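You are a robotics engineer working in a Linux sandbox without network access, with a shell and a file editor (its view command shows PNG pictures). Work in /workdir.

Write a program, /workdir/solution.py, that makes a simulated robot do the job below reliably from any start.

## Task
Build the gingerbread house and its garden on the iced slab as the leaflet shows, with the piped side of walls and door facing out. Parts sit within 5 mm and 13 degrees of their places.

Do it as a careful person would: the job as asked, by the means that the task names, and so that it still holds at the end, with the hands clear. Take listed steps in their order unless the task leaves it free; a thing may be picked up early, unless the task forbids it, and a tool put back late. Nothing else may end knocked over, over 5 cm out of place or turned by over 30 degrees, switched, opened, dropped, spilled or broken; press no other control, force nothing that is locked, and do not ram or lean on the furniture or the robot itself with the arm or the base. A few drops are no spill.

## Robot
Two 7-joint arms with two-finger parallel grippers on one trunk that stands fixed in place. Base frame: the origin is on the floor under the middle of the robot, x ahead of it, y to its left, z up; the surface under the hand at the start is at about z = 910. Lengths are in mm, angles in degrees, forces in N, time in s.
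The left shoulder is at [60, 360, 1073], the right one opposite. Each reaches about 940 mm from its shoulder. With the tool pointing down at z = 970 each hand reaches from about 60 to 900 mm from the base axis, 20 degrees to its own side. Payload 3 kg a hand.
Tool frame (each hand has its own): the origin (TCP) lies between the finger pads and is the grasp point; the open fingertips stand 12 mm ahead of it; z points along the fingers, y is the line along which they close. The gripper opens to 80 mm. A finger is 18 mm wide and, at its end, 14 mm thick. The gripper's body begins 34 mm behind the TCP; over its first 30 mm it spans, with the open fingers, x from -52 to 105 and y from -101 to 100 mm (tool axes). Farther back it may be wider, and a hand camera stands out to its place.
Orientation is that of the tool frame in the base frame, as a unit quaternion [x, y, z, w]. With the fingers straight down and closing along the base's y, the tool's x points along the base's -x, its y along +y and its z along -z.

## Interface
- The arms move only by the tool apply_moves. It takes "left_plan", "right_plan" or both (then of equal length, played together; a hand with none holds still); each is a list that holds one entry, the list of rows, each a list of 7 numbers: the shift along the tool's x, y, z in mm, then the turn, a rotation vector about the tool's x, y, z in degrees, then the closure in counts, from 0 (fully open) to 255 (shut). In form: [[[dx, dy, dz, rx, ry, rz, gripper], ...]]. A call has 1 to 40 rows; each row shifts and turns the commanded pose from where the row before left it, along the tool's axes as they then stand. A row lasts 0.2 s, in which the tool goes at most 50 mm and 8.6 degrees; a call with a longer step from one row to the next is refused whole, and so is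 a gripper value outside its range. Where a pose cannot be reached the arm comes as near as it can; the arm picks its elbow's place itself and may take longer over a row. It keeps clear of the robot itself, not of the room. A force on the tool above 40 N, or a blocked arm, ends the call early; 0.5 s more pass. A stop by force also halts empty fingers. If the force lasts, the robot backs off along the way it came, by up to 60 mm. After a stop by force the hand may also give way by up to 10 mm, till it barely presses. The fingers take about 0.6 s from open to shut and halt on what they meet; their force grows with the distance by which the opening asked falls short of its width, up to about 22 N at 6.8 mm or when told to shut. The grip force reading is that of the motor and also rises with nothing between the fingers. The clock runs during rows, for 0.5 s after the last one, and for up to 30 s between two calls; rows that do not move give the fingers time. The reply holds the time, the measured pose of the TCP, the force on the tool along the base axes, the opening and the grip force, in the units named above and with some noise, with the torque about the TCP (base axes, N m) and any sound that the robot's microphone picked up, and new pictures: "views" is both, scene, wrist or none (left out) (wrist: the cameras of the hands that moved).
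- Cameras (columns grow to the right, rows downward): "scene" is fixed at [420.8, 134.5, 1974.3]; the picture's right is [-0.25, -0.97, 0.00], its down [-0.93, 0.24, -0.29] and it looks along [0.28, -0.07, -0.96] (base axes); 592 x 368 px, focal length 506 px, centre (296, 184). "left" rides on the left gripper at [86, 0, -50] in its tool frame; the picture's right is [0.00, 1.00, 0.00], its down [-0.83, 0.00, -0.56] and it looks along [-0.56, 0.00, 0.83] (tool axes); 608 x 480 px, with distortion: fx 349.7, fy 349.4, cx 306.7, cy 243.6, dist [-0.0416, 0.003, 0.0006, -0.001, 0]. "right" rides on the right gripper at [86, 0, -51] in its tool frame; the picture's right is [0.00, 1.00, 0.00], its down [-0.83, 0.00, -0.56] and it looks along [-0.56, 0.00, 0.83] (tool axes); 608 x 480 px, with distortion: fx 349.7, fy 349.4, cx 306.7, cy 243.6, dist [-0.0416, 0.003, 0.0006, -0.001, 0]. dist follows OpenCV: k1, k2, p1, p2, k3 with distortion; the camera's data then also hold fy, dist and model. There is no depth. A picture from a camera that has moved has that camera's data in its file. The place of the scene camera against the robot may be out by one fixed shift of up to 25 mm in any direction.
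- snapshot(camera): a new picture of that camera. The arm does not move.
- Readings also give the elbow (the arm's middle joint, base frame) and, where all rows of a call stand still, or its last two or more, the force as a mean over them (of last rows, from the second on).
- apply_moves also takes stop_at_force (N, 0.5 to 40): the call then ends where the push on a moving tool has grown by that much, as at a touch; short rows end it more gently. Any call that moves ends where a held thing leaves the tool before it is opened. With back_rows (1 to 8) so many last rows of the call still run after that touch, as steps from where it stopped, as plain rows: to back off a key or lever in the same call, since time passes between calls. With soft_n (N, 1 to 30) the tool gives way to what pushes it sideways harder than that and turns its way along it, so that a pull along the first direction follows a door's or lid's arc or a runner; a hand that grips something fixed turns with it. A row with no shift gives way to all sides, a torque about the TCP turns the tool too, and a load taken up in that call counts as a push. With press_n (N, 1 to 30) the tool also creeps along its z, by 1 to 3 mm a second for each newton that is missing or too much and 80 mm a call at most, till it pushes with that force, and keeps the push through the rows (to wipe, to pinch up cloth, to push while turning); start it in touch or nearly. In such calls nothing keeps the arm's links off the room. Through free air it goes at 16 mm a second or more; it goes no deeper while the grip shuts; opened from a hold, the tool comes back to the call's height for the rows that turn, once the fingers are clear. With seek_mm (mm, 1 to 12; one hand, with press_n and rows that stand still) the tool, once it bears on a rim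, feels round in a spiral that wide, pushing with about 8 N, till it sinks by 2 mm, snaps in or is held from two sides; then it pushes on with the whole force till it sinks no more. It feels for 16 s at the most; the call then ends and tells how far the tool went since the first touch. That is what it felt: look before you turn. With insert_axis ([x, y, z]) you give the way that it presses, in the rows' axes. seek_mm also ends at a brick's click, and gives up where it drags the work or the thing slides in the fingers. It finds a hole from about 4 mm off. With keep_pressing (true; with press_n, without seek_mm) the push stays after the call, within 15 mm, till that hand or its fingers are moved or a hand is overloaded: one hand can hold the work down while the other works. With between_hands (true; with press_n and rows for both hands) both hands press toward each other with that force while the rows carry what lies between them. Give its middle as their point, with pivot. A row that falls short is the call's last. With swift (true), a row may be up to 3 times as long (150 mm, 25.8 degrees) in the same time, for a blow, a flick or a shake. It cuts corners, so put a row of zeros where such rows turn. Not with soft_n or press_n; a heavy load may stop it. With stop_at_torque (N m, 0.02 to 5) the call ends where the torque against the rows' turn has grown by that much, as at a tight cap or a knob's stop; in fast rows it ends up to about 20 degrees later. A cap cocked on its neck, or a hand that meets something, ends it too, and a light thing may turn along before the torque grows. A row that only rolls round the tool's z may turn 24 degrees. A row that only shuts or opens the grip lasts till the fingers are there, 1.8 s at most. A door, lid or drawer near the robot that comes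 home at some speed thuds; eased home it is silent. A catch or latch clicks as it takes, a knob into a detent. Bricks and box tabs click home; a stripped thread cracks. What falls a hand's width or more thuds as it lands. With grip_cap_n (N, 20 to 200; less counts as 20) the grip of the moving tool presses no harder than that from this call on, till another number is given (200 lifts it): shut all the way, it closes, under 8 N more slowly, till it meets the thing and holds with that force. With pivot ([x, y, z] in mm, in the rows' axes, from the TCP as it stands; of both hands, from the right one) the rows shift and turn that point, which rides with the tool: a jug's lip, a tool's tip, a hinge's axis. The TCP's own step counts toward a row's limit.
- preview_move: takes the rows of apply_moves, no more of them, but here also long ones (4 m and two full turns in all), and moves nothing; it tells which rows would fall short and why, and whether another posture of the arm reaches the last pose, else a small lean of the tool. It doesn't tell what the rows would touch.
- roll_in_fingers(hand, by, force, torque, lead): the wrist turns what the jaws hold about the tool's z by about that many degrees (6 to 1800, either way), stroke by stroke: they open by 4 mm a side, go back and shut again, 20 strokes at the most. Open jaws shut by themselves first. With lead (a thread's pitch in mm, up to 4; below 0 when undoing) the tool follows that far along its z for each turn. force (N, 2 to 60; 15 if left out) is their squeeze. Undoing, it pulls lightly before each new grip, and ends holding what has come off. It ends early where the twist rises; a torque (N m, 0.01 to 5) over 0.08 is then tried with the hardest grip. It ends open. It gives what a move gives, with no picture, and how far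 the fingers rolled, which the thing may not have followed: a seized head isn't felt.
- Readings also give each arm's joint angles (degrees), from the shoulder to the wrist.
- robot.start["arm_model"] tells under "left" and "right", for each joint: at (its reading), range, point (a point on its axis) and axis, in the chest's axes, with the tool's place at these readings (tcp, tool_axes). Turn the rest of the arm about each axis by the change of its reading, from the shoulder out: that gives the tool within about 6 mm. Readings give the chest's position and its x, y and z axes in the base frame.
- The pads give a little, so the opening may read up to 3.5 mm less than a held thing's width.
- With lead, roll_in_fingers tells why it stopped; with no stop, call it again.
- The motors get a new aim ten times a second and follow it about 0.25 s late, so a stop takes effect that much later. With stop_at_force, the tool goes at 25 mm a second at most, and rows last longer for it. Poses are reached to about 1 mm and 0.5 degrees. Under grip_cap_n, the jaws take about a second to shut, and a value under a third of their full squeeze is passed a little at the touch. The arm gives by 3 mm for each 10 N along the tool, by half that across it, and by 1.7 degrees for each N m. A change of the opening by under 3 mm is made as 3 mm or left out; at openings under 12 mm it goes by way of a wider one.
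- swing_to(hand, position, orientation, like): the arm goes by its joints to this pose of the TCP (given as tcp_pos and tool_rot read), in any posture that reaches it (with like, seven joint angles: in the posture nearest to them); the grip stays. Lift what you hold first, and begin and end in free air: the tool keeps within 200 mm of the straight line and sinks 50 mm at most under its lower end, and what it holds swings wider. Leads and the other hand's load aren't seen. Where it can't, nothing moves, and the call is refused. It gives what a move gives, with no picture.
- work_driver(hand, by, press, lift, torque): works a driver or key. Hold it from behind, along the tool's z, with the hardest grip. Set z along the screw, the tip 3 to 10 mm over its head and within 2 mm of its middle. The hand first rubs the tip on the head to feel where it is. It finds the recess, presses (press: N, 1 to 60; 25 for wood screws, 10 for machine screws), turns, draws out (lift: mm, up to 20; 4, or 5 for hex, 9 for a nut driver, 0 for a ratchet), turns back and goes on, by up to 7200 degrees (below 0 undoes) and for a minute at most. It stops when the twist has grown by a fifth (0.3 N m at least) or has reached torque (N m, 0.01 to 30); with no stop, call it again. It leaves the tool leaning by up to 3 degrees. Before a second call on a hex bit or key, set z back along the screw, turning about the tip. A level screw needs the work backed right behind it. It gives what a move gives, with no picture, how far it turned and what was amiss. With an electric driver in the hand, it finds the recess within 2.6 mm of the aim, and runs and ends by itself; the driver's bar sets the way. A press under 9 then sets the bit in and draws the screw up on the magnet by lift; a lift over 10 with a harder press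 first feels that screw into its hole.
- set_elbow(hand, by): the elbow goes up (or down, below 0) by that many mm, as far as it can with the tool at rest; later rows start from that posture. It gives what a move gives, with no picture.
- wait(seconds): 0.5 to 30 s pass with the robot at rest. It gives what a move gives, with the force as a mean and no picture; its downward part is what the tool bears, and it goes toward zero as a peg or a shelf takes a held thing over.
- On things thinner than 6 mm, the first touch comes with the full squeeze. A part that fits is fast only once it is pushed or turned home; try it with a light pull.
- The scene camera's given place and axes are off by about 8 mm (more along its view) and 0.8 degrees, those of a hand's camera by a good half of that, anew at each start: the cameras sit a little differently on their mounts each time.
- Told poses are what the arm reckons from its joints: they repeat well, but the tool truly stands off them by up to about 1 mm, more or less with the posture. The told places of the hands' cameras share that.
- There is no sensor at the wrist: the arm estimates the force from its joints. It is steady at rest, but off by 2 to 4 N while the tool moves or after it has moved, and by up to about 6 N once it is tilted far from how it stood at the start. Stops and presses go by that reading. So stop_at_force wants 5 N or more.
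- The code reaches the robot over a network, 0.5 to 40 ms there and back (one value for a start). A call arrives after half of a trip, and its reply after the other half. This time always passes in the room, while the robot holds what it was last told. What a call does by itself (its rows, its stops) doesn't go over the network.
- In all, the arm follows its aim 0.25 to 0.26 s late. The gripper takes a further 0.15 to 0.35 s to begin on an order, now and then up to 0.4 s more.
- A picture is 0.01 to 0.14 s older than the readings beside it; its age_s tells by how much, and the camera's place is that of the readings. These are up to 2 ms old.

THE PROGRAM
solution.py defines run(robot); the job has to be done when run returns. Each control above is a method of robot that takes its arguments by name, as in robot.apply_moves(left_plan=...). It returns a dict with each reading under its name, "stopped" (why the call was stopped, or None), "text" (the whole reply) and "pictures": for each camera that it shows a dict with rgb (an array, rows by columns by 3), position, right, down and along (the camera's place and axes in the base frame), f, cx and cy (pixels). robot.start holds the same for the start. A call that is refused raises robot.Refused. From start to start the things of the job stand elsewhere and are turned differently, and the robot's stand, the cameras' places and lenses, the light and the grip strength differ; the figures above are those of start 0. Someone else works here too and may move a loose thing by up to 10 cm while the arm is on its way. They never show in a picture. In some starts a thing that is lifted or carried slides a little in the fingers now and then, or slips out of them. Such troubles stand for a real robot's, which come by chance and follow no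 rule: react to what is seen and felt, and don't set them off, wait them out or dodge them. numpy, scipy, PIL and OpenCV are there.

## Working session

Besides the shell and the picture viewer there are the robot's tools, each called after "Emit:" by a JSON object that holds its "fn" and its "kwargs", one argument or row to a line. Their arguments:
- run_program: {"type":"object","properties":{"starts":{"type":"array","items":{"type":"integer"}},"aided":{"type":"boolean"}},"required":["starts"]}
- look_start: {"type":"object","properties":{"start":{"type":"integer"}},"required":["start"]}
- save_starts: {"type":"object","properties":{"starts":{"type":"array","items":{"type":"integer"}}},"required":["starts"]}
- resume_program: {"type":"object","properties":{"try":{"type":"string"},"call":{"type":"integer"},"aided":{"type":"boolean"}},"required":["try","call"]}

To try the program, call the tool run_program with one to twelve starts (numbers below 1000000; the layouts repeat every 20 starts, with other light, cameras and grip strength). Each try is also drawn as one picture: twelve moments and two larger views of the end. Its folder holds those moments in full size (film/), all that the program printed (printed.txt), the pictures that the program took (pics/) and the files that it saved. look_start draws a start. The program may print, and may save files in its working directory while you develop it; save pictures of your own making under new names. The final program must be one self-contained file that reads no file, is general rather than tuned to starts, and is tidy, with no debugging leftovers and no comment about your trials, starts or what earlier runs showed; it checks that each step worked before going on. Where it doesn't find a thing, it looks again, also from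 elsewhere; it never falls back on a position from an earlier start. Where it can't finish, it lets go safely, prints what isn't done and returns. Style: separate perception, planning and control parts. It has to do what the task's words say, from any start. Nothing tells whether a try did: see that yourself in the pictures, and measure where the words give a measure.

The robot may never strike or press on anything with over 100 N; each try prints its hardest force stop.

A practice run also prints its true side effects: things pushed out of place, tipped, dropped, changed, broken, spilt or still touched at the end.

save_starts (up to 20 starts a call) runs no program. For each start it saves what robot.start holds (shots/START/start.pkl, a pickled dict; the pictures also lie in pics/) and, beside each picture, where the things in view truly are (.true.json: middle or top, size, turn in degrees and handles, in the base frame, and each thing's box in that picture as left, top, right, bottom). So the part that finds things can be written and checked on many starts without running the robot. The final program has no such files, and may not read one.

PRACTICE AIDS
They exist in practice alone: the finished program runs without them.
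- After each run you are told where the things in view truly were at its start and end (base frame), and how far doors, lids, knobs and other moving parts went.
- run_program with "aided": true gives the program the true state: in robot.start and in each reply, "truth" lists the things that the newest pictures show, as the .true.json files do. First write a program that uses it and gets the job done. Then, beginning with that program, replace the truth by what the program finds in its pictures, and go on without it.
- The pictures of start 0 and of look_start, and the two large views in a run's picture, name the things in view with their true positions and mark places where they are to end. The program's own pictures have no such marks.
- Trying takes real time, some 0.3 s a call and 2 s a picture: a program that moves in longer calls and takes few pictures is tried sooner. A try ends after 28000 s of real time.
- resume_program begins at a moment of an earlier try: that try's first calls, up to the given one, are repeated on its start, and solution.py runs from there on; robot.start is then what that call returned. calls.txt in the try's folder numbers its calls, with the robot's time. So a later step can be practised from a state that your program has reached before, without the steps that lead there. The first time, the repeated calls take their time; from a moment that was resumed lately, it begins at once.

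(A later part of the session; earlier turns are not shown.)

```bash
cd /workdir && cat src/e_control.py
```

```text
# --------------------------------------------------------------------------------------------
# Control: the arms
# --------------------------------------------------------------------------------------------

HOVER = 20.0
GRIP_FORCE, NO_CAP, FIRM = 20.0, 200.0, 0.5
EASY_JOINTS = [0, -35, 0, 140, 0, 75, 0]


class Setback(Exception):
    """A step did not work; the message says what was seen or felt."""


class Slip(Setback):
    """The robot has felt a held thing leave the fingers."""


class Tangle(Setback):
    """A joint has come to its end."""


def paced(path, speed):
    """The poses, one for each row, that follow a path at up to speed mm a row, gently at both ends."""
    marks = np.r_[0, np.cumsum([stride(a, b) for a, b in itertools.pairwise(path)])]
    poses, done = [], 0.0
    while done < marks[-1] - 0.01:
        done = min(done + min(speed, 7 + 0.7 * done, 4 + 0.4 * (marks[-1] - done)), marks[-1])
        k = np.searchsorted(marks, done)
        poses.append(blend(path[k - 1], path[k], (done - marks[k - 1]) / (marks[k] - marks[k - 1])))
    return poses


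class Arm:
    """One arm with its hand and camera."""

    def __init__(self, rig, side):
        self.rig, self.side, self.camera, self.closure = rig, side, Camera(), 0
        start = rig.robot.start
        self.shoulder = np.add(start["chest position"], start["arm_model"][side]["point"][0])
        self.rest = shift(390, np.sign(self.shoulder[1]) * 500, TABLE + 260) @ DOWN
        self.hand = Thing("hand", hand_shape(80))
        self.read(start)

    @property
    def pose(self):
        return self.hand.pose

    @property
    def posture(self):
        return Posture(self.shoulder, self.pose)

    @property
    def contorted(self):
        """Whether the elbow has wandered to the side or the wrist has flipped over."""
        return abs(self.joints[2]) > 45 or abs(self.joints[4]) > 125 or self.joints[5] < 0

    def read(self, reply):
        self.gap, self.force = reply[f"{self.side}_finger_gap"], np.array(reply[f"{self.side}_wrist_force"])
        self.grip_force, self.joints = reply[f"{self.side}_finger_force"], np.array(reply[f"{self.side}_joint angles"])
        pose = shift(*reply[f"{self.side}_tcp_pos"])
        pose[:3, :3] = Rotation.from_quat(reply[f"{self.side}_tool_rot"]).as_matrix()
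        self.hand.pose, self.hand.shape = pose, hand_shape(round(self.gap))

    def play(self, poses, **options):
        """Plays one row for each pose, counted from where the tool is. Returns why it stopped early, or None."""
        stopped, last = None, self.pose
        while poses and not stopped:
            chunk, poses = poses[:40], poses[40:]
            rows = [[*map(float, untwist(inverse(a) @ b)), self.closure] for a, b in itertools.pairwise([last, *chunk])]
            reply, last = self.rig.call("apply_moves", **{f"{self.side}_plan": [rows]}, **options), chunk[-1]
            shortfalls = (line for line in reply["text"].splitlines() if "out of reach" in line)
            stopped = reply["stopped"] or next(shortfalls, None)
        return stopped

    def follow(self, path, speed):
        """Follows a path through free air to its end. If it cannot, it goes back a little along the way it came."""
        poses = paced([self.pose, *path], speed) + [path[-1]]
        stopped = self.play(poses)
        if not stopped and stride(self.pose, path[-1]) > 5:
            stopped = self.play(paced([self.pose, path[-1]], speed) + [path[-1]])
        if stopped and "left the tool" in stopped:
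            raise Slip(f"the {self.side} hand has lost its hold")
        if stopped or stride(self.pose, path[-1]) > 8:
            passed = poses[:np.argmin([stride(self.pose, pose) for pose in poses])]
            self.play(paced([self.pose, *passed[:-5:-1]], speed / 2))
            trouble = Tangle if stopped and "at its end" in stopped else Setback
            raise trouble(f"the {self.side} arm did not arrive ({stopped or 'it fell short'})")

    def feel_way(self, pose, speed=3.0, force=8.0):
        """Goes slowly straight to a pose, unless it meets something. Returns how far it stays short."""
        self.play(paced([self.pose, pose], speed) + [pose], stop_at_force=force)
        return np.linalg.norm((pose - self.pose)[:3, 3])

    def settle(self, pose, point, tolerance=0.25):
        """Takes a pose so exactly that a point in the tool frame is within tolerance, sideways."""
        self.follow([pose], 6)
        for _ in range(4):
            error = apply(pose, point) - apply(self.pose, point)
            if np.linalg.norm(error[:2]) < tolerance:
                break
            self.follow([shift(*0.8 * error[:2]) @ self.pose], 6)

    def back_off(self):
        """Draws the fingers straight back from what lies between them."""
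        self.follow([self.pose @ shift(z=-STANDOFF)], 10)

    def rise(self, height):
        """Goes straight up by a height, or as much of it as the arm reaches."""
        self.play(paced([self.pose, shift(z=height) @ self.pose], 10))

    def press(self, pose, force=17.0):
        """Goes down towards a pose till the fingertips touch, and then bears on what they touch."""
        self.feel_way(pose, 1.2, 6)
        for _ in range(8):
            if self.force[2] > force:
                return
            self.play([shift(z=-np.clip((force - self.force[2]) / 3, 1, 3)) @ self.pose] * 3)
        raise Setback("the fingertips find nothing to bear on")

    def set_opening(self, gap):
        """Takes the fingers to a width, or as far as what lies between them allows, and waits till they rest."""
        self.closure, cap = round(255 * (1 - gap / 80)), NO_CAP if gap else GRIP_FORCE
        for _ in range(5):
            before = self.gap
            if not self.play([self.pose], grip_cap_n=cap) and (abs(self.gap - before) < 0.4 or self.gap > 79):
                return

    def holds(self, width, least=0.2):
        """Whether the fingers bear on something of about this width with at least a given force."""
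        forces = []
        while len(forces) < 4 and sum(forces) < 4:
            self.play([self.pose])
            forces.append(self.grip_force)
        return np.mean(forces) > least and -4.5 < self.gap - width < 2.5

    def grasp(self, width, squeeze):
        """Shuts the fingers, or squeezes a soft part, a little tighter while it gives. Returns whether they hold."""
        opening = width - squeeze if squeeze else 0
        self.set_opening(opening)
        for _ in range(3 if squeeze else 0):
            if self.holds(width, FIRM):
                return True
            opening = min(opening, self.gap - 0.9)
            self.set_opening(width + 3.5)
            self.set_opening(opening)
        return self.holds(width, FIRM)


class Rig:
    """Both arms, kept out of each other's way."""

    def __init__(self, robot, world):
        self.robot, self.world = robot, world
        self.arms = self.left, self.right = Arm(self, "left"), Arm(self, "right")
        self.lowest = TABLE + 150

    def call(self, control, **arguments):
        """Uses one of the robot's controls and takes in the readings."""
        try:
            reply = getattr(self.robot, control)(**arguments)
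        except self.robot.Refused as refusal:
            raise Setback(f"the robot refused: {refusal}") from refusal
        for arm in self.arms:
            arm.read(reply)
        return reply

    def other(self, arm):
        return self.right if arm is self.left else self.left

    def idle_arms(self):
        return [arm for arm in self.arms if not self.world.load(arm.hand)]

    def nearer_arm(self, point):
        return min(self.idle_arms(), key=lambda arm: np.linalg.norm(point - arm.shoulder))

    def heights(self, margin):
        world = self.world
        things = [thing for thing in [*world.scene(), world.backdrop]
                  if thing.known and thing.carrier not in (self.left.hand, self.right.hand)]
        return HeightMap(things, margin, self.lowest)

    def bulk(self, arm):
        """Points in the tool frame that cover the hand and what it holds."""
        load = [apply(part.local, part.shape.cloud) for part in self.world.load(arm.hand)]
        return np.vstack([hand_points(min(arm.gap, 80)), *load])

    def path_to(self, arm, target):
        margin = 22 if arm in self.idle_arms() else 14
        return route(arm.shoulder, arm.pose, target, self.bulk(arm), self.heights(margin))

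    def room_on_way(self, arm, poses):
        """How near an arm comes to the other one, as that stands, at some poses."""
        return Posture(arm.shoulder, poses).room_from(self.other(arm).posture).min()

    def go(self, arm, target):
        """Takes the hand, and what it holds, over everything on the table to a pose."""
        speed = 40 if arm in self.idle_arms() else 24
        try:
            arm.follow(self.path_to(arm, target), speed)
        except Tangle:
            self.unwind(arm)
            arm.follow(self.path_to(arm, target), speed)

    def travel(self, arm, target):
        """Goes to a pose; an idle arm in the way gives way."""
        if stride(arm.pose, target) < 1:
            return
        other = self.other(arm)
        if arm in self.idle_arms() and arm.contorted:
            self.unwind(arm)
        self.make_way(arm, self.path_to(arm, target))
        try:
            self.go(arm, target)
        except Slip:
            raise
        except Setback:
            if other not in self.idle_arms() or stride(other.pose, other.rest) < 10:
                raise
            self.withdraw(other)
            self.go(arm, target)

    def retreat(self, arm):
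        """Where a hand is out of the other's way: at rest, or with a load on its own side near the table's front."""
        if arm in self.idle_arms():
            return arm.rest
        pose = placed_at((450, np.sign(arm.shoulder[1]) * 200, TABLE + 100), DOWN)
        return shift(z=self.heights(14).lift(Posture(arm.shoulder, pose), self.bulk(arm))[0]) @ pose

    def withdraw(self, arm):
        """Takes a hand out of the other's way. If the other arm bars the way back, that one goes first."""
        other = self.other(arm)
        mine, theirs = (self.room_on_way(each, self.path_to(each, self.retreat(each))) for each in (arm, other))
        if mine < min(25, theirs - 15):
            self.go(other, self.retreat(other))
        try:
            self.go(arm, self.retreat(arm))
        except Slip:
            raise
        except Setback:
            self.go(other, self.retreat(other))
            self.go(arm, self.retreat(arm))

    def make_way(self, arm, poses):
        if self.other(arm) in self.idle_arms() and self.room_on_way(arm, poses) < 25:
            self.withdraw(self.other(arm))

    def unwind(self, arm):
        """Swings an arm back to its usual posture, high over its own side of the table."""
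        pose = shift(430, np.sign(arm.shoulder[1]) * 330, TABLE + 300) @ DOWN
        raised = placed_at((*arm.pose[:2, 3], pose[2, 3]), righted(arm.pose, 0.5))
        with contextlib.suppress(Setback):
            arm.follow(self.path_to(arm, raised), 24)
        self.call("swing_to", hand=arm.side, position=pose[:3, 3].tolist(), like=EASY_JOINTS,
                  orientation=Rotation.from_matrix(pose[:3, :3]).as_quat().tolist())

    def shot(self, arm, picture=None):
        """A new picture of an arm's camera, or a given one, with the hands as they stand."""
        picture = picture or self.robot.snapshot(camera=arm.side)["pictures"][arm.side]
        return Shot(picture, arm.camera, [Thing("hand", each.hand.shape, pose=each.pose) for each in self.arms])

    def viewpoints(self, arm, point, distances, avoided=None):
        """Where an arm can look at a point from, clear of the given poses of the other arm."""
        other = self.other(arm)
        if avoided is None:
            avoided = other.rest if other in self.idle_arms() else other.pose
        views = Viewpoints(arm.shoulder, point, distances, self.heights(22), Posture(other.shoulder, avoided))
        if not len(views.poses):
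            raise Setback(f"the {arm.side} camera cannot get a view")
        return views

    def look_from(self, arm, pose):
        self.travel(arm, pose)
        if arm.closure:
            arm.set_opening(80)
        return self.shot(arm)

    def look_at(self, arm, point, distance, azimuth, depression):
        """A picture of a point from about the given side, counted from the way that the arm points."""
        views = self.viewpoints(arm, point, (distance, 1.25 * distance))
        return self.look_from(arm, views.nearest(heading(point - arm.shoulder) + azimuth, depression))
```

```bash
cd /workdir && cat src/f_finding.py
```

```text
# --------------------------------------------------------------------------------------------
# Perception with the arms: finding things and measuring where they are
# --------------------------------------------------------------------------------------------

LIKELY, SURE = 0.6, 0.75


def yaws(limit, step, around=0.0):
    return [turn(z=around + angle) for angle in np.arange(-limit, limit + 0.1, step)]


def different_looking(turns, kind, tolerance):
    """Those of the orientations in which a sort of part does not look as in an earlier one."""
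    kept = np.zeros((0, 4, 4))
    for orientation in turns:
        if (np.abs(orientation @ kind.symmetries - kept[:, None])[..., :3].max((2, 3)) > tolerance).all():
            kept = np.concatenate([kept, [orientation]])
    return kept


@functools.cache
def lying_turns(kind):
    """For each way that a part can lie, its orientations at all headings."""
    step = 7.5 if kind.shape.radius > 50 else 15 if kind.shape.radius > 20 else 30
    return [(rest, different_looking(spins(round(360 / step)) @ rest, kind, 0.05)) for rest in kind.rests]


def confusions(kind):
    """The moves after which a sort of part looks much the same: turned over, or one band farther along."""
    if kind in (STICKS, WAFERS):
        return [shift(z=-11), shift(z=11)]
    flips = different_looking([turn(), turn(x=180), turn(y=180), turn(z=180)], kind, 0.05)[1:]
    return [about(kind.shape.middle, flip) for flip in flips]


@functools.cache
def pinched(kind, grip):
    """The shape of a sort of part in a grip, which presses it together by about three per cent."""
    line, middle = grip.pose[:3, 1], grip.pose[:3, 3]
    return Shape([(colour, corners - 0.028 * np.outer((corners - middle) @ line, line))
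                  for colour, corners in kind.shape.pieces], kind.shape.bevel)


def distinct(candidates):
    """Of scored poses, best first, those that do not lie where a better one does."""
    kept = []
    for score, pose in candidates:
        if all(np.linalg.norm((pose - other)[:2, 3]) > 70 for _, other in kept):
            kept.append((score, pose))
    return kept


def misfit(part, pose):
    """How far a part is from a pose, in mm and degrees, allowing for its symmetries."""
    errors = inverse(pose) @ part.pose @ part.kind.symmetries
    angles = np.degrees(Rotation.from_matrix(errors[:, :3, :3]).magnitude())
    error, middle = errors[angles.argmin()], part.shape.middle
    angle = angle_between(error[:3, 2], UP) if part.kind.round else angles.min()
    return np.linalg.norm(apply(error, middle) - middle), angle


def seated(part, slab):
    distance, angle = misfit(part, slab.pose @ part.seat)
    return distance < 3.5 and angle < max(9, 250 / part.shape.radius)


def leaning(part, slab):
    """Whether a part's foot is in its slot, as it should be, while its top has tipped to one side."""
    seat = slab.pose @ part.seat
    return np.linalg.norm((part.pose - seat)[:3, 3]) < 6 and misfit(part, seat)[1] < 25 and seat[2, 2] > 0.99


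def sunk(world, part, pose):
    """How deep a part at a pose would lie in the table, or in a tray apart from its slots."""
    points = apply(pose, part.shape.cloud[::3])
    depths = [TABLE - points[:, 2].min()]
    for tray in filter(lambda tray: tray.known, world.trays):
        inside = apply(inverse(tray.pose), points)
        inside = inside[tray.shape.distance(inside) < 0]
        for shape, place in world.slots(tray):
            inside = inside[shape.distance(apply(inverse(place), inside)) > 5]
        depths.append(-tray.shape.distance(inside).min(initial=0))
    return max(depths)


class Finder:
    """Keeps the world's poses up to date from the hand cameras."""

    TILES = box((480, 700, 920), range(-550, 551, 220), (0,))

    def __init__(self, rig):
        self.rig, self.world = rig, rig.world

    def survey(self):
        """Calibrates both cameras on the slab and finds the trays and all loose parts."""
        rig, world = self.rig, self.world
        first = [rig.shot(arm, rig.robot.start["pictures"][arm.side]) for arm in rig.arms]
        self.find_slab(first)
        world.backdrop.pose = world.slab.pose
        shots = self.calibrate(rig.left, first[0]) + self.calibrate(rig.right, first[1])
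        fit([Unknown(world.slab, [3, 3, 0, 0, 0, 1], world.slab.pose)], shots, [world.slab], (2.5, 2), calibrate=True)
        rack_shots = self.find_tray(world.rack, rig.left, apply(world.slab.pose, (-60, 330, 0)))
        self.tell_gables_apart(rack_shots)
        shots += first + rack_shots + self.find_tray(world.board, rig.right, apply(world.slab.pose, (-60, -300, 0)))
        for part in world.parts:
            found = [] if part.known else self.candidates(part, shots, self.TILES, 115)
            if found and found[0][0] > 0.7:
                part.pose = found[0][1]
        rig.lowest = TABLE + 50

    def find_slab(self, shots):
        """Finds the slab's pattern of slots in the given pictures, or else in new ones."""
        slab, height = self.world.slab, TABLE + SLAB_HEIGHT / 2
        guess = slab.middle if slab.known else np.array([700.0, 0.0, height])
        others = [thing for thing in self.world.scene(slab) if thing.carrier is not slab]
        lookouts = itertools.product(((0, 0, 0), (0, 200, 0), (0, -200, 0), (-150, 0, 0)), self.rig.idle_arms())
        for step, arm in [(None, None), *lookouts]:
            if arm:
                shots = [self.rig.look_at(arm, guess + step, 380, 0, 65)]
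            centre = np.r_[guess[:2], height]
            slab.pose = sweep(SLAB, "dark", Clues(shots, others), centre, yaws(40, 2), 240, cell=2.5)[0][1]
            if fit([Unknown(slab, [20, 20, 0, 0, 0, 5], slab.pose)], shots, self.world.scene(), (10, 6, 4, 3)) > 0.4:
                return
        raise Setback("the slab is not to be seen")

    def follow(self, tray, shots):
        """Updates a tray's pose from pictures that should show it, or else finds it anew. Returns how far it moved."""
        before = tray.pose
        if fit([Unknown(tray, [3, 3, 0, 0, 0, 1.5], before)], shots, self.world.scene(), (6, 3, 2)) < 0.6:
            tray.pose = before
            if tray is self.world.slab:
                self.find_slab(shots)
            else:
                self.refind(tray, self.rig.nearer_arm(tray.middle))
        return stride(before, tray.pose)

    def calibrate(self, arm, first):
        """Learns how a camera sits on its hand from views all round the slab, and its white from the icing."""
        slab = self.world.slab
        for _ in range(3):
            middle = apply(slab.pose, (-42, 0, 0))
            shots = [self.rig.look_at(arm, middle, 290, *side) for side in ((-90, 62), (0, 38), (0, 80), (90, 62))]
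            unknown = Unknown(slab, [10, 10, 0, 0, 0, 3], slab.pose)
            fit([unknown], [first, *shots], [slab], (12, 8, 4, 2.5, 2), calibrate=True)
            if all(match.matched >= 0.6 * match.expected for match in unknown.matches):
                break
            first, arm.camera.mount.value = shots[-1], np.zeros(6)
            self.find_slab([first])
        else:
            raise Setback(f"the {arm.side} camera's pictures of the slab do not agree")
        icing = apply(slab.pose, box(range(-160, 80, 10), range(-125, 130, 10), (0,)))
        white = np.median(np.vstack([sample(shot.rgb, pixels[None, shot.shows(pixels)])[0]
                                     for shot in shots for pixels in [shot.project(icing)]]), 0)
        arm.camera.gains = np.float32(white.mean() / white)
        return shots

    def find_tray(self, tray, arm, guess):
        """Finds the rack or the board, first by its wood and then exactly by its parts. Returns the pictures."""
        world = self.world
        parts = world.load(tray) if tray.known else [p for p in world.parts if p.tray is tray and p.home is not None]
        places = [part.local if tray.known else part.home for part in parts]
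        pieces = [(colour, apply(place, corners))
                  for part, place in zip(parts, places) for colour, corners in part.shape.pieces]
        laden = Thing(tray.name, Shape(tray.shape.pieces + pieces), ("wood", "brown", "green"))
        others = [thing for thing in world.scene(tray) if thing.carrier is not tray]
        centre, shots = np.r_[guess[:2], TABLE + resting_height(tray.shape, turn())], []
        for azimuth in (0, -50, 50, 0):
            shots.append(self.rig.look_at(arm, centre, 330, azimuth, 70))
            clues = Clues(shots[-1:], others)
            laden.pose = sweep(tray.shape, "wood", clues, centre, yaws(36, 3), 180, cell=3, rim=15)[0][1]
            centre = apply(laden.pose, tray.shape.middle)
            shots.append(self.rig.look_at(arm, centre, 300, azimuth + 40 * np.sign(arm.shoulder[1]), 55))
            if fit([Unknown(laden, [10, 10, 0, 0, 0, 4])], shots[-2:], others, (14, 8, 4, 3)) > 0.4:
                laden.colours = ("brown", "green", "piping")
                fit([Unknown(laden, [3, 3, 0, 0, 0, 1])], shots[-2:], others, (6, 4, 3))
                tray.pose = laden.pose
                for part, place in zip(parts, places):
                    part.carrier, part.local = tray, place
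                return shots
        raise Setback(f"the {tray.name} is not to be seen")

    def refind(self, tray, arm):
        """Updates the pose of the slab, the rack or the board."""
        if tray is self.world.slab:
            self.follow(tray, [self.rig.look_at(arm, tray.middle, 300, 0, 65)])
        else:
            self.find_tray(tray, arm, tray.middle)

    def tell_gables_apart(self, shots):
        """Swaps the gables' places in the rack if the star shows on the one that was taken for the plain one."""
        plain, starred = self.world.parts[:2]
        patch = box((-4,), range(-6, 7, 2), range(62, 77, 2))
        piping = [np.mean([sample(shot.cue("piping"), shot.project(apply(wall.pose, patch))[None])
                           for shot in shots[-2:]]) for wall in (plain, starred)]
        if piping[0] > piping[1] + 0.15:
            plain.local, starred.local = starred.local, plain.local

    def candidates(self, part, shots, centres, radius):
        """Scored poses of a part, lying in any way near the centres, best first."""
        clues, found = Clues(shots, self.world.scene(part)), []
        for centre, (rest, turns) in itertools.product(centres, lying_turns(part.kind)):
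            middle = np.r_[centre[:2], TABLE + resting_height(part.shape, rest) + 10]
            found += sweep(part.shape, part.colours[0], clues, middle, turns, radius, (-10, -4, 2, 8))[:3]
        return sorted(found, key=lambda result: -result[0])

    def tumbled(self, part, shots, centre):
        """The likeliest poses of a part near a centre, where it may lean on something in any way."""
        clues, colour, found = Clues(shots, self.world.scene(part)), part.colours[0], []
        turns = different_looking(ANY_TURNS, part.kind, 0.15)
        coarse = sweep(part.shape, colour, clues, centre, turns, 45, range(-20, 41, 10), cell=2.5)
        for pose in itertools.islice((pose for _, pose in coarse if sunk(self.world, part, pose) < 9), 15):
            nearby = [turn(*step) @ pose for step in box(*[(-8, 0, 8)] * 3)]
            middle = apply(pose, part.shape.middle)
            found.append(sweep(part.shape, colour, clues, middle, nearby, 9, range(-8, 9, 4))[0])
        return [pose for _, pose in sorted(found, key=lambda result: -result[0])[:8]]

    def tried(self, part, shots, guess):
        """Fits a part from a guessed pose. It counts for less where it would lie in something solid."""
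        part.pose = guess
        unknown = Unknown(part, [6, 6, 4, 4, 4, 8])
        fit([unknown], shots, self.world.scene(), (10, 6, 3, 2))
        unknown.expected *= 1 + max(sunk(self.world, part, part.pose) - 2.5, 0) / 4
        return unknown

    def recognise(self, part, shots, guesses):
        """Fits guessed poses, and those that look much like the best. Returns the support of the one it takes."""
        best = max((self.tried(part, shots, guess) for guess in guesses), key=lambda unknown: unknown.merit)
        for _ in range(3):
            rival = max((self.tried(part, shots, best.pose @ move) for move in confusions(part.kind)),
                        key=lambda unknown: unknown.merit)
            if rival.merit < best.merit + 5:
                break
            best = rival
        part.pose = best.pose
        return best.support

    def close_ups(self, part, sides):
        point, arm = part.middle, self.rig.nearer_arm(part.middle)
        return [self.rig.look_at(arm, point, 190, *side) for side in sides]

    def glance(self, part):
        """Returns two close pictures of a part, if they show it about where it is thought to be."""
        thought, point, shots = part.pose, part.middle, self.close_ups(part, ((-40, 55), (40, 55)))
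        support = self.recognise(part, shots, [thought])
        near, unmoved = np.linalg.norm(part.middle - point) < 6, stride(thought, part.pose) < 12
        if (near and support > SURE) or (unmoved and support > LIKELY):
            return shots
        part.pose = thought
        return None

    def inspect(self, part):
        """Returns three close pictures of a part, if they show it lying in any way near where it is thought to be."""
        thought, point, shots = part.pose, part.middle, self.close_ups(part, ((-40, 55), (40, 55), (0, 85)))
        lying = self.candidates(part, shots, [point], 50)
        tipped = thought @ spins(8) @ turn(y=12) @ inverse(spins(8))
        support = self.recognise(part, shots, [thought, *tipped, *[pose for _, pose in lying[:7]]])
        if support <= SURE and lying[0][0] > 0.5:
            guesses = self.tumbled(part, shots, apply(lying[0][1], part.shape.middle))
            support = self.recognise(part, shots, [part.pose, *guesses])
        if support > LIKELY and part.middle[2] > TABLE:
            if np.linalg.norm(part.middle - point) > 15:
                part.put_on(None)
            return shots
        part.pose = thought
        return None

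    def locate(self, part):
        """Finds out exactly where a part is, searching if need be. Returns the pictures that show it."""
        shots = part.carrier and self.glance(part)
        if part.carrier and not shots:
            self.refind(part.carrier, self.rig.nearer_arm(part.carrier.middle))
        return shots or (part.known and self.inspect(part)) or self.search(part)

    def search(self, part):
        """Looks over the table for a part, beginning where it was last."""
        start = (part if part.known else part.tray).middle
        spots = [np.r_[start[:2], TABLE + 15], *sorted(box((560, 800), (-420, -140, 140, 420), (TABLE + 15,)),
                                                     key=lambda spot: np.linalg.norm(spot - start))]
        for spot in spots:
            part.forget()
            arm = self.rig.nearer_arm(spot)
            shots = [self.rig.look_at(arm, spot, 320, *side) for side in ((-45, 60), (0, 80), (45, 60))]
            for score, pose in distinct(self.candidates(part, shots, spot + box((-90, 90), (-90, 90), (0,)), 95))[:2]:
                part.pose = pose
                found = score > 0.5 and np.linalg.norm(part.middle - arm.shoulder) < 920 and self.inspect(part)
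                if found:
                    return found
        part.forget()
        raise Setback("it is nowhere to be seen")

    def confirm(self, part, shots, shot):
        """Refines a part's pose with one more picture, which must still show it there."""
        unknown = Unknown(part, [3, 3, 3, 3, 3, 5])
        fit([unknown], [*shots, shot], self.world.scene(), (5, 3, 2))
        latest = [match for match in unknown.matches if match.shot is shot]
        if sum(match.matched for match in latest) < 0.4 * sum(match.expected for match in latest):
            raise Setback("it is no longer where it was")

    def measure(self, part, grip, holder, watcher, doubt):
        """Measures a held part against the slab, with the holder's camera and the other one.

        The pads leave it free only to slide and turn between them, by about doubt mm and degrees;
        a larger slide is believed only if it explains much more. Returns whether the part was seen.
        """
        shots, slab, scene = [self.rig.shot(watcher), self.rig.shot(holder)], self.world.slab, self.world.scene()
        before = twist(untwist(part.local @ grip.pose) * [1, 0, 1, 0, 1, 0]) @ inverse(grip.pose)
        slides = [twist([x, 0, z, 0, angle, 0]) @ before for x, z, angle in box((0, -8, 8), (0, 8), (0, -15, 15))]
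        slab_before, part.shape, best = slab.pose, pinched(part.kind, grip), None
        for guess in [before, *slides, inverse(grip.pose)]:
            part.local, slab.pose = guess, slab_before
            if best:
                doubt = 3.0
                fit([Unknown(part, [8, 0, 8, 0, 15, 0], holder.pose)], shots[:1], scene, (12, 8, 4))
            held = Unknown(part, [doubt, 0.5, doubt, 0.6, 1.5 * doubt, 0.6], holder.pose)
            ground = Unknown(slab, [1, 1, 0, 0, 0, 0.3], slab.pose)
            support = fit([held, ground], shots, scene, (8, 4, 2.5, 2))
            possible = apply(inverse(slab.pose) @ part.pose, part.shape.corners)[:, 2].min() > -SLOT_DEPTH - 3
            if not best or (possible and support > LIKELY and held.matched > 1.15 * best[0].matched + 8):
                best = held, ground
            if best[0].support > SURE or best[0].expected - best[0].matched < 15:
                break
        (held, ground), part.shape = best, part.kind.shape
        part.local, slab.pose = before, slab_before
        if ground.refuted:
            raise Setback("the slab is no longer where it was")
        if not held.refuted:
            part.pose, slab.pose = held.pose, ground.pose
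        return not held.refuted

    def in_place(self, part, shots):
        """Whether pictures agree that a part, which is thought to sit in its place on the slab, does so."""
        slab = self.world.slab
        part.carrier, part.local = None, slab.pose @ part.seat
        unknown = Unknown(part, [2, 2, 2, 4, 4, 4])
        fit([unknown, Unknown(slab, [1, 1, 0, 0, 0, 0.3], slab.pose)], shots, self.world.scene(), (6, 4, 2.5, 2))
        part.put_on(slab)
        if unknown.refuted:
            part.local = part.seat
        return not unknown.refuted and seated(part, slab)
```

```bash
cd /workdir && cat src/b_kit.py
```

```text
# --------------------------------------------------------------------------------------------
# The kit. A flat part's frame lies in the middle of its foot, with the piped face towards -x.
# The slab's frame lies on the icing, in the middle of the house.
# --------------------------------------------------------------------------------------------

TABLE = 910.0
SLAB_HEIGHT = 18.0
SLOT_DEPTH = 8.0
FINGERTIP = 12.0
FACING, ACROSS, UPRIGHT = np.eye(3)


def slot(x, y, size_x, size_y):
    return "dark", box((x - size_x / 2, x + size_x / 2), (y - size_y / 2, y + size_y / 2), (-1, 0))


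def spot(x, y, radius):
    return "dark", lathe([(radius, -1), (radius, 0)], 16 if radius > 8 else 12) + [x, y, 0]


def square(half_width, heights):
    return box((-half_width, half_width), (-half_width, half_width), heights)


def window(y, z):
    return "piping", box((-4.1, -3), y, z)


def bead(colour, start, end, width=2.2):
    """A line piped on the face between two points in (y, z)."""
    aside = unit(np.subtract(end, start))[::-1] * [width / 2, -width / 2]
    return colour, plate([start - aside, start + aside, end + aside, end - aside], 1.0) - [3.6, 0, 0]


def on_both_faces(pieces):
    return pieces + [(colour, corners * [-1, 1, 1]) for colour, corners in pieces]


def piped(colour, line, width=2.2):
    return [bead(colour, *ends, width) for ends in itertools.pairwise(line)]


def gable(window_sides, ornament):
    """A gable wall with its hooks for the roof, two windows, a zigzag under each slope and half an ornament."""
    zigzag = [(11.8 + 7.5 * (k // 2) + 3.3 * (k % 2), 84.5 - 5.85 * (k // 2) - 5.2 * (k % 2)) for k in range(11)]
    wall = [("brown", plate([(0, 0), (52, 0), (52, 58.3), (7.2, 93), (0, 85.6)])),
            ("brown", plate([(52, 46.3), (63, 56.7), (59, 65.4), (57.6, 65.7), (52, 58.3)]))]
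    piping = [window(window_sides, (23.4, 45.2)), *piped("piping", zigzag), *piped("piping", ornament, 1.8)]
    return Shape(mirrored(wall + piping), 0.9)


def arch(radius, steps):
    return [(radius * np.cos(a), 34 + radius * np.sin(a)) for a in np.linspace(0, np.pi, steps + 1)]


def tree(colour, top, joint):
    """A tree biscuit: two halves with a slit between them, joined between two heights."""
    tiers = [[(15.9, 0), (15.9, 10.8)], [(15.9, 10.8), (29.3, 12.2), (29.1, 13.7), (17.1, 34.3)],
             [(17.1, 34.3), (23.3, 35), (22.9, 36.5), (12.1, 55)], [(12.1, 55), (16.3, 55.7), (16.1, 57.2), top]]
    halves = [(colour, plate(tier + [(4.25, tier[0][1]), (4.25, tier[-1][1])])) for tier in tiers]
    dashes = [bead("stripe", *ends)
              for ends in (((7, 20.3), (23, 17.3)), ((7, 41.3), (18.3, 38.7)), ((6.8, 61.3), (12, 58.7)))]
    return Shape(mirrored(halves + on_both_faces(dashes)) + [(colour, box((-3.5, 3.5), (-4.3, 4.3), joint))], 0.8)


def scallops(cusps, bulge):
    """A row of piped scallops along the top of a roof panel."""
    line = [(cusps + rise, x + along)
            for x in range(-52, 52, 13) for along, rise in ((0, 0), (4.2, bulge), (8.8, bulge))]
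    beads = piped("piping", [*line, (cusps, 52)], 1.8)
    return [(colour, apply(shift(z=2.7) @ turn(y=90), corners)) for colour, corners in beads]


def banded(colour, radius, length, band_colour, bands, width):
    """A rod along z with coloured bands round it."""
    rings = [(band_colour, lathe([(radius + 0.1, z - width / 2), (radius + 0.1, z + width / 2)], 12)) for z in bands]
    return Shape([(colour, lathe([(radius, 0), (radius, length)], 12))] + rings)


SLAB = Shape(
    [("white", box((-164.5, 79.5), (-130, 130), (-SLAB_HEIGHT, -0.02))),
     *[("black", box(x, y, (-SLAB_HEIGHT, -2))) for x, y in (
         ((-166.5, -164), (-132, 132)), ((79, 81.5), (-132, 132)),
         ((-164, 79), (-132, -129)), ((-164, 79), (129, 132)))],
     slot(42, 0, 8.5, 105.5), slot(-42, 0, 8.5, 105.5), slot(-53.5, 0, 8.5, 33.5), slot(10, -86, 23.5, 23.5),
     slot(-80, 94, 8.5, 33.5), slot(-80, 94, 33.5, 8.5)]
    + mirrored([slot(0, 46, 84, 8.5), slot(-149, 74, 8.5, 61.5), spot(-149, 26, 5.75)])
    + [spot(-97, y, 11.9) for y in (-40, -75, -110)]
    + [spot(-67 - 15 * k, 4 if k % 2 else -4, 5.95) for k in range(7)])
HALF_STAR = [(radius * np.sin(k * np.pi / 5), 69.5 + radius * np.cos(k * np.pi / 5))
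             for k, radius in enumerate((9, 4.2) * 3)]
PLAIN_GABLE, STAR_GABLE = gable((11, 36.3), []), gable((25.4, 43), HALF_STAR)
SIDE_WALL = Shape([("brown", box((-3.5, 3.5), (-37.3, 37.3), (0, 56)))]
                  + mirrored([window((7.3, 27), (21.3, 43))]), 0.9)
DOOR = Shape([("cocoa", plate([(16, 0), (-16, 0)] + arch(16, 8)))]
             + piped("trim", [(12.2, 9), *arch(12.2, 6), (-12.2, 9)]), 0.9)
FENCE = Shape([("brown", box((-3.5, 3.5), (-30, 30), (0, 30)))]
              + [("brown", plate([(y - 6, 30), (y + 6, 30), (y, 38)])) for y in range(-24, 25, 12)]
              + on_both_faces([bead("piping", (y, 10.5), (y, 32)) for y in range(-24, 25, 12)]
                              + [bead("piping", (-27, 20), (27, 20))]), 0.5)
GREEN_TREE = tree("green", (8.3, 69), (0, 36.5))
WHITE_TREE = tree("white", (4.3, 78), (37.5, 78))
CHIMNEY = Shape([("brown", square(11, (0, 102))), ("white", square(11.2, (102, 111)))]
                + [("piping", square(11.5, (z - 0.6, z + 0.6))) for z in range(20, 93, 12)], 1.2)
ROOF = Shape([("brown", box((-55, 55), (-25, 25), (0, 6))), ("pink", lathe([(9, 5), (9, 22), (7, 24)]))]
             + mirrored(scallops(5.2, 3.8) + scallops(17.2, 3.8)), 0.8)
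STICK = banded("white", 5, 62, "stripe", np.arange(6) * 10 + 6, 5)
WAFER = banded("wood", 6.5, 112, "chocolate", np.arange(9) * 12 + 8, 3.6)
GUMDROPS = {colour: Shape([(colour, lathe([(10, 0), (11, 1), (10.4, 15), (7.2, 22)]))])
            for colour in ("red", "green", "yellow")}

RACK = Shape([("wood", box((-256, 30), (-192, 73), (-12, 0))), ("wood", box((-252, 26), (-188, 69), (0, 8)))])
BOARD = Shape([("wood", box((-113, 177), (-44, 225), (-12, 0))), ("wood", box((-15, 15), (110, 203), (0, 14))),
               ("wood", box((48, 168), (-7, 7), (0, 4.5)))]
              + [("wood", box((x - 4, x + 4), (y - 21, y + 21), (0, 10))) for x in (71, 142) for y in (90, 175)]
              + mirrored([("wood", box((x - 4, x + 4), (7, 12.5), (0, 14))) for x in (72, 144)]))
BACKDROP = Shape([("white", np.vstack([box((110, 500), (-290, 290), (-SLAB_HEIGHT,)),
                                       box((270, 500), (-290, 290), (230,))]))])


@functools.lru_cache(maxsize=None)
def hand_shape(gap):
    """The gripper, its camera and the wrist in the tool frame, at a given opening."""
    y = gap / 2
    fingers = mirrored([
        ("hand", box((-9, 9), (y, y + 14), (-6, 12))),
        ("hand", np.vstack([box((-9, 9), (y, y + 14), (-6,)), box((-10.5, 10.5), (y + 8, y + 26), (-24, -36))]))])
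    camera = [(x, y, z) for x, z in ((70, -70), (82, -87), (107, -70), (95, -52)) for y in (-19, 19)]
    return Shape(fingers + [("hand", corners) for corners in (
        np.vstack([box((-18, 18), (-98, 98), (-34,)), box((-23, 23), (-102, 102), (-45, -110))]),
        box((-52, -20), (-19, 19), (-46, -88)),
        np.array(camera, float),
        np.vstack([box((20,), (-7, 7), (-92, -104)), box((80,), (-7, 7), (-70, -82))]),
        lathe([(48, -100), (48, -260)], 8))])


@dataclass(frozen=True, eq=False)
class Grip:
    """A way to hold a part: the tool's pose in the part's frame."""
    pose: np.ndarray
    width: float
    cost: float


@dataclass(frozen=True, eq=False)
class Span:
    """A place where a part can be pinched at all, and by how much the fingers may tilt there."""
    closing: np.ndarray
    width: float
    middle: tuple
    tilt: int = 45


@dataclass(frozen=True, eq=False)
class Kind:
    """What is known of a sort of part: its looks, its symmetries, how it is held and how it may lie.

    Its grips are made for setting it in; its spans serve once it has fallen. The fingers shut on
    most parts with a capped force, but squeeze what even that would crush only by so many
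    millimetres. A brittle part does not bear the grip of both hands at once.
    """
    shape: Shape
    colours: tuple
    symmetries: np.ndarray
    grips: list
    spans: list
    rests: list
    squeeze: float = 0.0
    brittle: bool = False

    @property
    def round(self):
        return len(self.symmetries) > 12


def pinches(closing, width, points, tilts, backs=(0,), cost=0.0, towards=-UP):
    """Grips at points, coming from a direction tilted about the closing line, the TCP a little back."""
    grips = []
    for (rank, point), tilt, back, flip in itertools.product(enumerate(points), tilts, backs, (1, -1)):
        y, z = flip * np.asarray(closing, float), apply(turn(*np.multiply(closing, tilt)), towards)
        pose = shift(*(point - back * z))
        pose[:3, :3] = np.c_[np.cross(y, z), y, z]
        grips.append(Grip(pose, width, cost + 0.3 * rank + (tilt / 35) ** 2 + back / 5))
    return grips


def spins(count):
    return np.array([turn(z=360 * k / count) for k in range(count)])


def rod_symmetries(length):
    return np.concatenate([spins(24), spins(24) @ about((0, 0, length / 2), turn(y=180))])


def by_faces(points):
    return pinches(FACING, 7, points, range(-45, 46, 15))


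def by_edges(width, points):
    return pinches(ACROSS, width, points, (-15, 15, *range(-60, 61, 10)), cost=1.0)


def across(width, heights, tilt=45):
    return [Span(ACROSS, width, (0, 0, z), tilt) for z in heights]


def upright(height, places):
    return [Span(UPRIGHT, height, (0, y, height / 2)) for y in places]


def faces(places, heights):
    return [Span(FACING, 7, point) for point in box((0,), places, heights)]


FLAT_RESTS = [turn(), turn(y=90), turn(y=-90)]
TREE_SPANS = (across(58.5, [13], 15) + across(46.5, [36], 15) + across(32, [0.5, 3], 30)
              + faces((-11, 11), (10, 28, 46)) + faces([0], [62]))
PLAIN_GABLES, STAR_GABLES = (
    Kind(shape, ("brown", "piping"), spins(1), by_faces([(0, 0, 72), (0, 0, 78), (0, -20, 66), (0, 20, 66)]),
         upright(66, (-50, 50)) + faces((-42, -20, 0, 20, 42), (10, 32, 54)) + faces((-15, 15), [72]), FLAT_RESTS)
    for shape in (PLAIN_GABLE, STAR_GABLE))
SIDE_WALLS = Kind(SIDE_WALL, ("brown", "piping"), spins(1),
                  by_faces([(0, 0, 43), (0, 0, 48), (0, -14, 46), (0, 14, 46)]),
                  across(74.6, (10, 28, 46)) + upright(56, (-30, -15, 0, 15, 30)) + faces((-27, 0, 27), (10, 28, 46)),
                  FLAT_RESTS)
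DOORS = Kind(DOOR, ("cocoa", "trim"), spins(1), by_edges(32, [(x, 0, z) for x in (-2, -4, -6, -7.5) for z in (27, 31)]),
             across(32, (4, 14, 24)) + upright(50, [0]) + faces((-7, 7), (8, 24, 38)), FLAT_RESTS, brittle=True)
FENCES = Kind(FENCE, ("brown", "piping"), spins(2), by_faces([(0, 0, 27)]) + by_edges(60, [(0, 0, 24), (0, 0, 28)]),
              across(60, (4, 22)) + upright(38, (-18, 6, 18)) + faces((-21, 0, 21), (9, 24)), FLAT_RESTS[:2])
GREEN_TREES = Kind(GREEN_TREE, ("green", "stripe"), spins(2), by_faces([(0, 0, 54), (0, 0, 60)]),
                   TREE_SPANS + upright(69, [0]), FLAT_RESTS[:2])
WHITE_TREES = Kind(WHITE_TREE, ("white", "stripe"), spins(2), by_faces([(0, 16, 54), (0, 16, 59), (0, 0, 68)]),
                   TREE_SPANS, FLAT_RESTS[:2])
CHIMNEYS = Kind(CHIMNEY, ("brown", "piping"), spins(4),
                pinches(ACROSS, 22, [(0, 0, 92), (0, 0, 100)], range(0, 61, 15)),
                across(22, (4, 15, 40, 65, 90, 106)), [turn(), turn(y=90)])
ROOFS = Kind(ROOF, ("brown", "piping", "pink"), spins(2),
             [grip for spin in spins(12)[:6] for grip in
              pinches(spin[:3, 1], 18, [(0, 0, 17)], (0, -15, 15, -28, 28, -38, 38, -48, 48), backs=(4, 7, 9.5))],
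             [Span(ACROSS, 50, (x, 0, 3)) for x in (-46, -25, 25, 46)]
             + [Span(UPRIGHT, 6, point) for point in box((-45, -25, 25, 45), (-14, 14), [3])], [turn(), turn(y=180)])
STICKS = Kind(STICK, ("stripe",), rod_symmetries(62), pinches(ACROSS, 10, [(0, 0, 49), (0, 0, 55)], range(0, 61, 15)),
              across(10, (3, 12, 31, 50, 59)), [turn(), turn(y=90)], 1.8)
WAFERS = Kind(WAFER, ("chocolate", "wood"), rod_symmetries(112),
              pinches(ACROSS, 13, [(0, 0, z) for z in (56, 44, 68, 32, 80)], range(0, 46, 15), backs=(7.5, 9),
                      towards=FACING),
              across(13, (32, 44, 56, 68, 80)), [turn(y=90)], 0.7)
GUMDROP_KINDS = {colour: Kind(shape, (colour,), spins(24),
                              pinches(ACROSS, 21, [(0, 0, 10), (0, 0, 13)], range(0, 81, 10), backs=(7, 9))
                              + pinches(ACROSS, 21, [(0, 0, 10)], (0, 20, 40, 60), (7, 9), towards=UP),
                              across(21, [11]) + upright(22, [0]), [turn(), turn(y=90), turn(y=180)])
                 for colour, shape in GUMDROPS.items()}


class Part(Thing):
    """A part of the kit: where the kit holds it, where it belongs on the slab and how it gets there.

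    On its way in it is lined up at each of the stages, given as offsets from its seat.
    """

    def __init__(self, name, kind, tray, home, seat, stages=((0, 0, SLOT_DEPTH + 3),)):
        super().__init__(name, kind.shape, kind.colours)
        self.kind, self.tray, self.home = kind, tray, home
        self.seat, self.stages = shift(z=-SLOT_DEPTH) @ seat, np.array(stages, float)
        self.failed_widths, self.blocked_tools = [], []


class World:
    """Everything on the table, with the parts in the order of the leaflet's steps."""

    def __init__(self):
        self.slab = Thing("slab", SLAB, ("dark",))
        self.backdrop = Thing("leaflet", BACKDROP)
        self.rack = rack = Thing("rack", RACK, ("wood",))
        self.board = board = Thing("board", BOARD, ("wood",))
        self.trays = [self.slab, rack, board]
        between_gables, over_tree, on_top = ((0, 0, 70), (0, 0, 11)), ((0, 0, 73), (0, 0, 11)), ((0, 0, 14),)
        self.parts = [
            Part("plain gable", PLAIN_GABLES, rack, shift(), shift(42) @ turn(z=180)),
            Part("star gable", STAR_GABLES, rack, shift(-45), shift(-42)),
            Part("left side wall", SIDE_WALLS, rack, shift(-90), shift(0, 46) @ turn(z=-90), between_gables),
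            Part("right side wall", SIDE_WALLS, rack, shift(-135), shift(0, -46) @ turn(z=90), between_gables),
            Part("chimney", CHIMNEYS, board, shift(), shift(10, -86)),
            Part("door", DOORS, rack, shift(-150, -135), shift(-53.5), ((-45, 0, 25), (0, 0, 11))),
            Part("right roof panel", ROOFS, board, shift(108, 90, 10), shift(0, -32.2, 73.6) @ turn(x=37.6), on_top),
            Part("left roof panel", ROOFS, board, shift(108, 175, 10), shift(0, 32.2, 73.6) @ turn(x=-37.6), on_top),
            Part("wafer roll", WAFERS, board, None, shift(-56, 0, 94.8) @ turn(y=90), on_top),
            Part("green tree", GREEN_TREES, rack, shift(0, -135), shift(-80, 94)),
            Part("white tree", WHITE_TREES, rack, shift(-75, -135), shift(-80, 94) @ turn(z=90), over_tree),
            *[Part(f"{colour} gumdrop", GUMDROP_KINDS[colour], board, None, shift(-97, y))
              for colour, y in (("red", -40), ("green", -75), ("yellow", -110))],
            Part("right fence", FENCES, rack, shift(-225), shift(-149, -74)),
            Part("left fence", FENCES, rack, shift(-180), shift(-149, 74)),
            Part("left stick", STICKS, board, shift(0, 180), shift(-149, 26)),
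            Part("right stick", STICKS, board, shift(0, 130), shift(-149, -26))]

    def scene(self, *left_out):
        return [thing for thing in self.trays + self.parts if thing.known and thing not in left_out]

    def load(self, carrier):
        return [part for part in self.parts if part.carrier is carrier]

    def slots(self, tray):
        """The shapes and places of the parts for which a tray has slots."""
        if tray is self.slab:
            return [(part.shape, part.seat) for part in self.parts]
        return [(part.shape, part.home) for part in self.parts if part.tray is tray and part.home is not None]
```

```bash
cd /workdir && cat runs/039_start209/calls.txt | sed -n 205,310p | cut -c1-200; ls runs/039_start209/pics | tail -80; cat w/v.py w/ds.py | head -120
```

```text
205 364.4 s apply_moves
206 364.4 s snapshot
207 364.4 s snapshot
208 365.8 s apply_moves
209 367.3 s apply_moves
210 367.3 s snapshot
211 367.4 s snapshot
212 368.5 s apply_moves
213 369.6 s apply_moves
214 370.4 s apply_moves
215 371.3 s apply_moves
216 372.0 s apply_moves
217 374.1 s apply_moves
218 374.1 s snapshot
219 375.6 s apply_moves
220 375.7 s snapshot
221 381.8 s apply_moves
222 381.8 s snapshot
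223 385.6 s apply_moves
224 385.6 s snapshot
225 393.4 s apply_moves
226 393.4 s snapshot
227 394.8 s apply_moves
228 395.6 s apply_moves
229 397.1 s apply_moves
230 399.2 s apply_moves
231 400.9 s apply_moves
232 401.6 s apply_moves
233 402.3 s apply_moves
234 404.4 s apply_moves
235 405.1 s apply_moves
236 405.8 s apply_moves
237 408.5 s apply_moves
238 408.5 s snapshot
239 414.6 s apply_moves
240 415.7 s apply_moves
241 415.7 s snapshot
242 415.7 s snapshot
243 418.5 s apply_moves
244 420.6 s apply_moves
245 420.6 s snapshot
246 423.6 s apply_moves
247 424.6 s apply_moves
248 424.6 s snapshot
249 424.7 s snapshot
250 425.8 s apply_moves
251 426.5 s apply_moves
252 427.8 s apply_moves
253 433.3 s apply_moves
254 435.0 s apply_moves
255 436.4 s apply_moves
256 437.1 s apply_moves
257 438.0 s apply_moves
258 438.7 s apply_moves
259 440.8 s apply_moves
260 444.3 s apply_moves
261 445.9 s apply_moves
262 445.9 s snapshot
263 449.6 s apply_moves
264 449.6 s snapshot
265 452.7 s apply_moves
266 452.7 s snapshot
267 460.2 s apply_moves
268 460.2 s snapshot
269 463.3 s apply_moves
270 463.3 s snapshot
271 466.4 s apply_moves
272 466.4 s snapshot
273 471.0 s apply_moves
274 474.4 s apply_moves
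275 474.4 s snapshot
276 477.5 s apply_moves
277 477.5 s snapshot
278 481.0 s apply_moves
279 481.0 s snapshot
280 490.3 s apply_moves
281 494.7 s apply_moves
282 494.7 s snapshot
283 498.9 s apply_moves
284 498.9 s snapshot
285 504.4 s apply_moves
286 504.4 s snapshot
287 507.6 s apply_moves
288 507.6 s snapshot
289 511.7 s apply_moves
290 511.7 s snapshot
291 514.8 s apply_moves
292 514.8 s snapshot
293 549.3 s apply_moves
294 555.1 s apply_moves
295 555.1 s snapshot
296 556.1 s apply_moves
297 557.6 s apply_moves
298 559.7 s apply_moves
299 561.2 s apply_moves
300 562.0 s apply_moves
301 562.7 s apply_moves
302 563.4 s apply_moves
303 564.5 s apply_moves
304 565.2 s apply_moves
305 566.3 s apply_moves
306 568.5 s apply_moves
307 572.0 s apply_moves
308 572.0 s snapshot
309 575.7 s apply_moves
310 575.7 s snapshot
388_right.json
388_right.png
390_right.json
390_right.png
392_right.json
392_right.png
394_right.json
394_right.png
397_left.json
397_left.png
399_left.json
399_left.png
401_left.json
401_left.png
404_left.json
404_left.png
406_left.json
406_left.png
408_left.json
408_left.png
411_right.json
411_right.png
414_right.json
414_right.png
416_right.json
416_right.png
418_right.json
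418_right.png
420_right.json
420_right.png
422_right.json
422_right.png
425_left.json
425_left.png
427_left.json
427_left.png
429_left.json
429_left.png
432_left.json
432_left.png
434_left.json
434_left.png
436_left.json
436_left.png
439_right.json
439_right.png
441_right.json
441_right.png
443_right.json
443_right.png
446_right.json
446_right.png
448_right.json
448_right.png
450_right.json
450_right.png
452_left.json
452_left.png
456_left.json
456_left.png
458_left.json
458_left.png
462_left.json
462_left.png
464_left.json
464_left.png
466_left.json
466_left.png
469_right.json
469_right.png
471_right.json
471_right.png
473_right.json
473_right.png
475_right.json
475_right.png
477_right.json
477_right.png
479_right.json
479_right.png
"v.py RUN part n1 n2 ... [-h half] : crops round a part in saved shots"
from ds import *
a=sys.argv[1:];h=70
if '-h' in a: i=a.index('-h');h=int(a[i+1]);del a[i:i+2]
r=Run(a[0]);ims=[]
for n in a[2:]:
    n,_,m=n.partition(':');w=r.world(int(m or n));p=[t for t in [*w.parts,w.slab,w.rack,w.board] if t.name==a[1]][0]
    ims.append(cv2.resize(crop(r.shot(int(n)),p.middle,h,3,[p]),(400,400),interpolation=cv2.INTER_AREA))
tile(ims,min(len(ims),4),'/workdir/pics/v.png')
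"loads the shots that dbg.py saved in a run folder"
from lib import *
def world_of(d):
    w=World();names={t.name:t for t in [w.slab,w.rack,w.board,w.backdrop,*w.parts]}
    for n,(p,c) in d['world'].items(): names[n].local=p
    for n,(p,c) in d['world'].items():
        if c in names: names[n].put_on(names[c])
    return w
class Run:
        s.d={int(f[-7:-4]):f for f in glob.glob(f'/workdir/runs/{path}/s[0-9]*.pkl')}
        s.cams={'left':Camera(),'right':Camera()}
        s.last=s.raw(max(s.d))
        for c,(m,g) in zip(s.cams.values(),s.last['mounts']): c.mount.value=m;c.gains=g
    def raw(s,n): return pickle.load(open(s.d[n],'rb'))
    def world(s,n=None): return world_of(s.last if n is None else s.raw(n))
    def shot(s,n):
        d=s.raw(n);p=dict(d['picture']);p['rgb']=cv2.imdecode(d['jpg'],1)
        sh=Shot(p,s.cams[d['side']],[Thing('hand',hand_shape(round(g)),pose=q) for g,q in d['hands']]);sh.n=n
        return sh
def crop(shot,point,h=60,scale=3,things=(),img=None):
    im=np.uint8(shot.rgb[:,:,::-1]) if img is None else np.uint8(np.dstack([img]*3)*255)
    im=cv2.resize(im,None,fx=scale,fy=scale,interpolation=cv2.INTER_CUBIC)
    for t in things:
        for c in t.colours:
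            l,_=outline(t,c,[],shot.pose[:3,3])
            for p in shot.project(apply(t.pose,l)): cv2.circle(im,tuple(np.int32((p+.5)*scale)),1,(255,0,255),-1)
    c=np.int32(shot.project(np.array(point,float))*scale);H=h*scale
    im=cv2.copyMakeBorder(im,H,H,H,H,0);c=np.clip(c,0,[im.shape[1]-2*H,im.shape[0]-2*H])
    return cv2.rotate(im[c[1]:c[1]+2*H,c[0]:c[0]+2*H],cv2.ROTATE_180)
def recal(st):
    r=Run(f'008_start{st}');m,P=pickle.load(open('recal.pkl','rb'))[st]
    for k,c in r.cams.items(): c.mount.value=m[k]
    w=r.world();w.slab.pose=P
    return r,w
def plan_view(shot,frame,xr,yr,z,s=3,shape=None):
    a=np.arange(yr[1],yr[0],-1/s);b=np.arange(xr[1],xr[0],-1/s);A,B=np.meshgrid(a,b)
    uv=shot.project(apply(frame,np.dstack([B,A,A*0+z]))).astype('f4')
    im=np.uint8(np.clip(cv2.remap(shot.rgb,uv[...,0],uv[...,1],cv2.INTER_CUBIC),0,255))[:,:,::-1].copy()
    for v in range(int(yr[0])//20*20+20,int(yr[1]),20): x=int((yr[1]-v)*s);cv2.putText(im,str(v),(x-10,im.shape[0]-12),0,.35,(255,0,0));cv2.line(im,(x,im.shape[0]-8),(x,im.shape[0]),(255,0,0))
    for v in range(int(xr[0])//20*20+20,int(xr[1]),20): y=int((xr[1]-v)*s);cv2.putText(im,str(v),(9,y+3),0,.35,(255,0,0));cv2.line(im,(0,y),(8,y),(255,0,0))
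    if shape:
        for c,p in shape.pieces:
            cv2.polylines(im,[cv2.convexHull(np.int32(np.c_[(yr[1]-p[:,1])*s,(xr[1]-p[:,0])*s]))],True,(0,255,0),1)
    return im
def refit_tray(w,tray,shots):
    parts=w.load(tray);pieces=[(c,apply(p.local,k)) for p in parts for c,k in p.shape.pieces]
    t=Thing('t',Shape(tray.shape.pieces+pieces),('brown','green'),tray.pose);u=Unknown(t,[10,10,.5,0,0,4]);fit([u],shots,[],(8,4,3,2));tray.pose=t.pose
    t.colours=('wood','brown','green');u2=Unknown(t,[.01]*6);fit([u2],shots,[],(4,2));return u,u2
def state_world(run,call):
    d=pickle.load(open(f'/workdir/runs/{run}/st{call:04d}.pkl','rb'));w=World();names={t.name:t for t in [w.slab,w.rack,w.board,w.backdrop,*w.parts]}
    for n,(p,c) in d['world'].items(): names[n].local,names[n].carrier=p,names.get(c)
    return w
class FA:
    def __init__(s,side): s.side=side;s.shoulder=np.array([60,360 if side=='left' else -360,1073.])
ARMS=[FA('left'),FA('right')]
def show(plan): return [f'{h.arm.side} g{h.grip.cost:.1f} c{h.cost:.1f} gap{h.gap} {h.part[:3,3]} z{h.tool[:3,2]}' for h in plan] if plan else None
```

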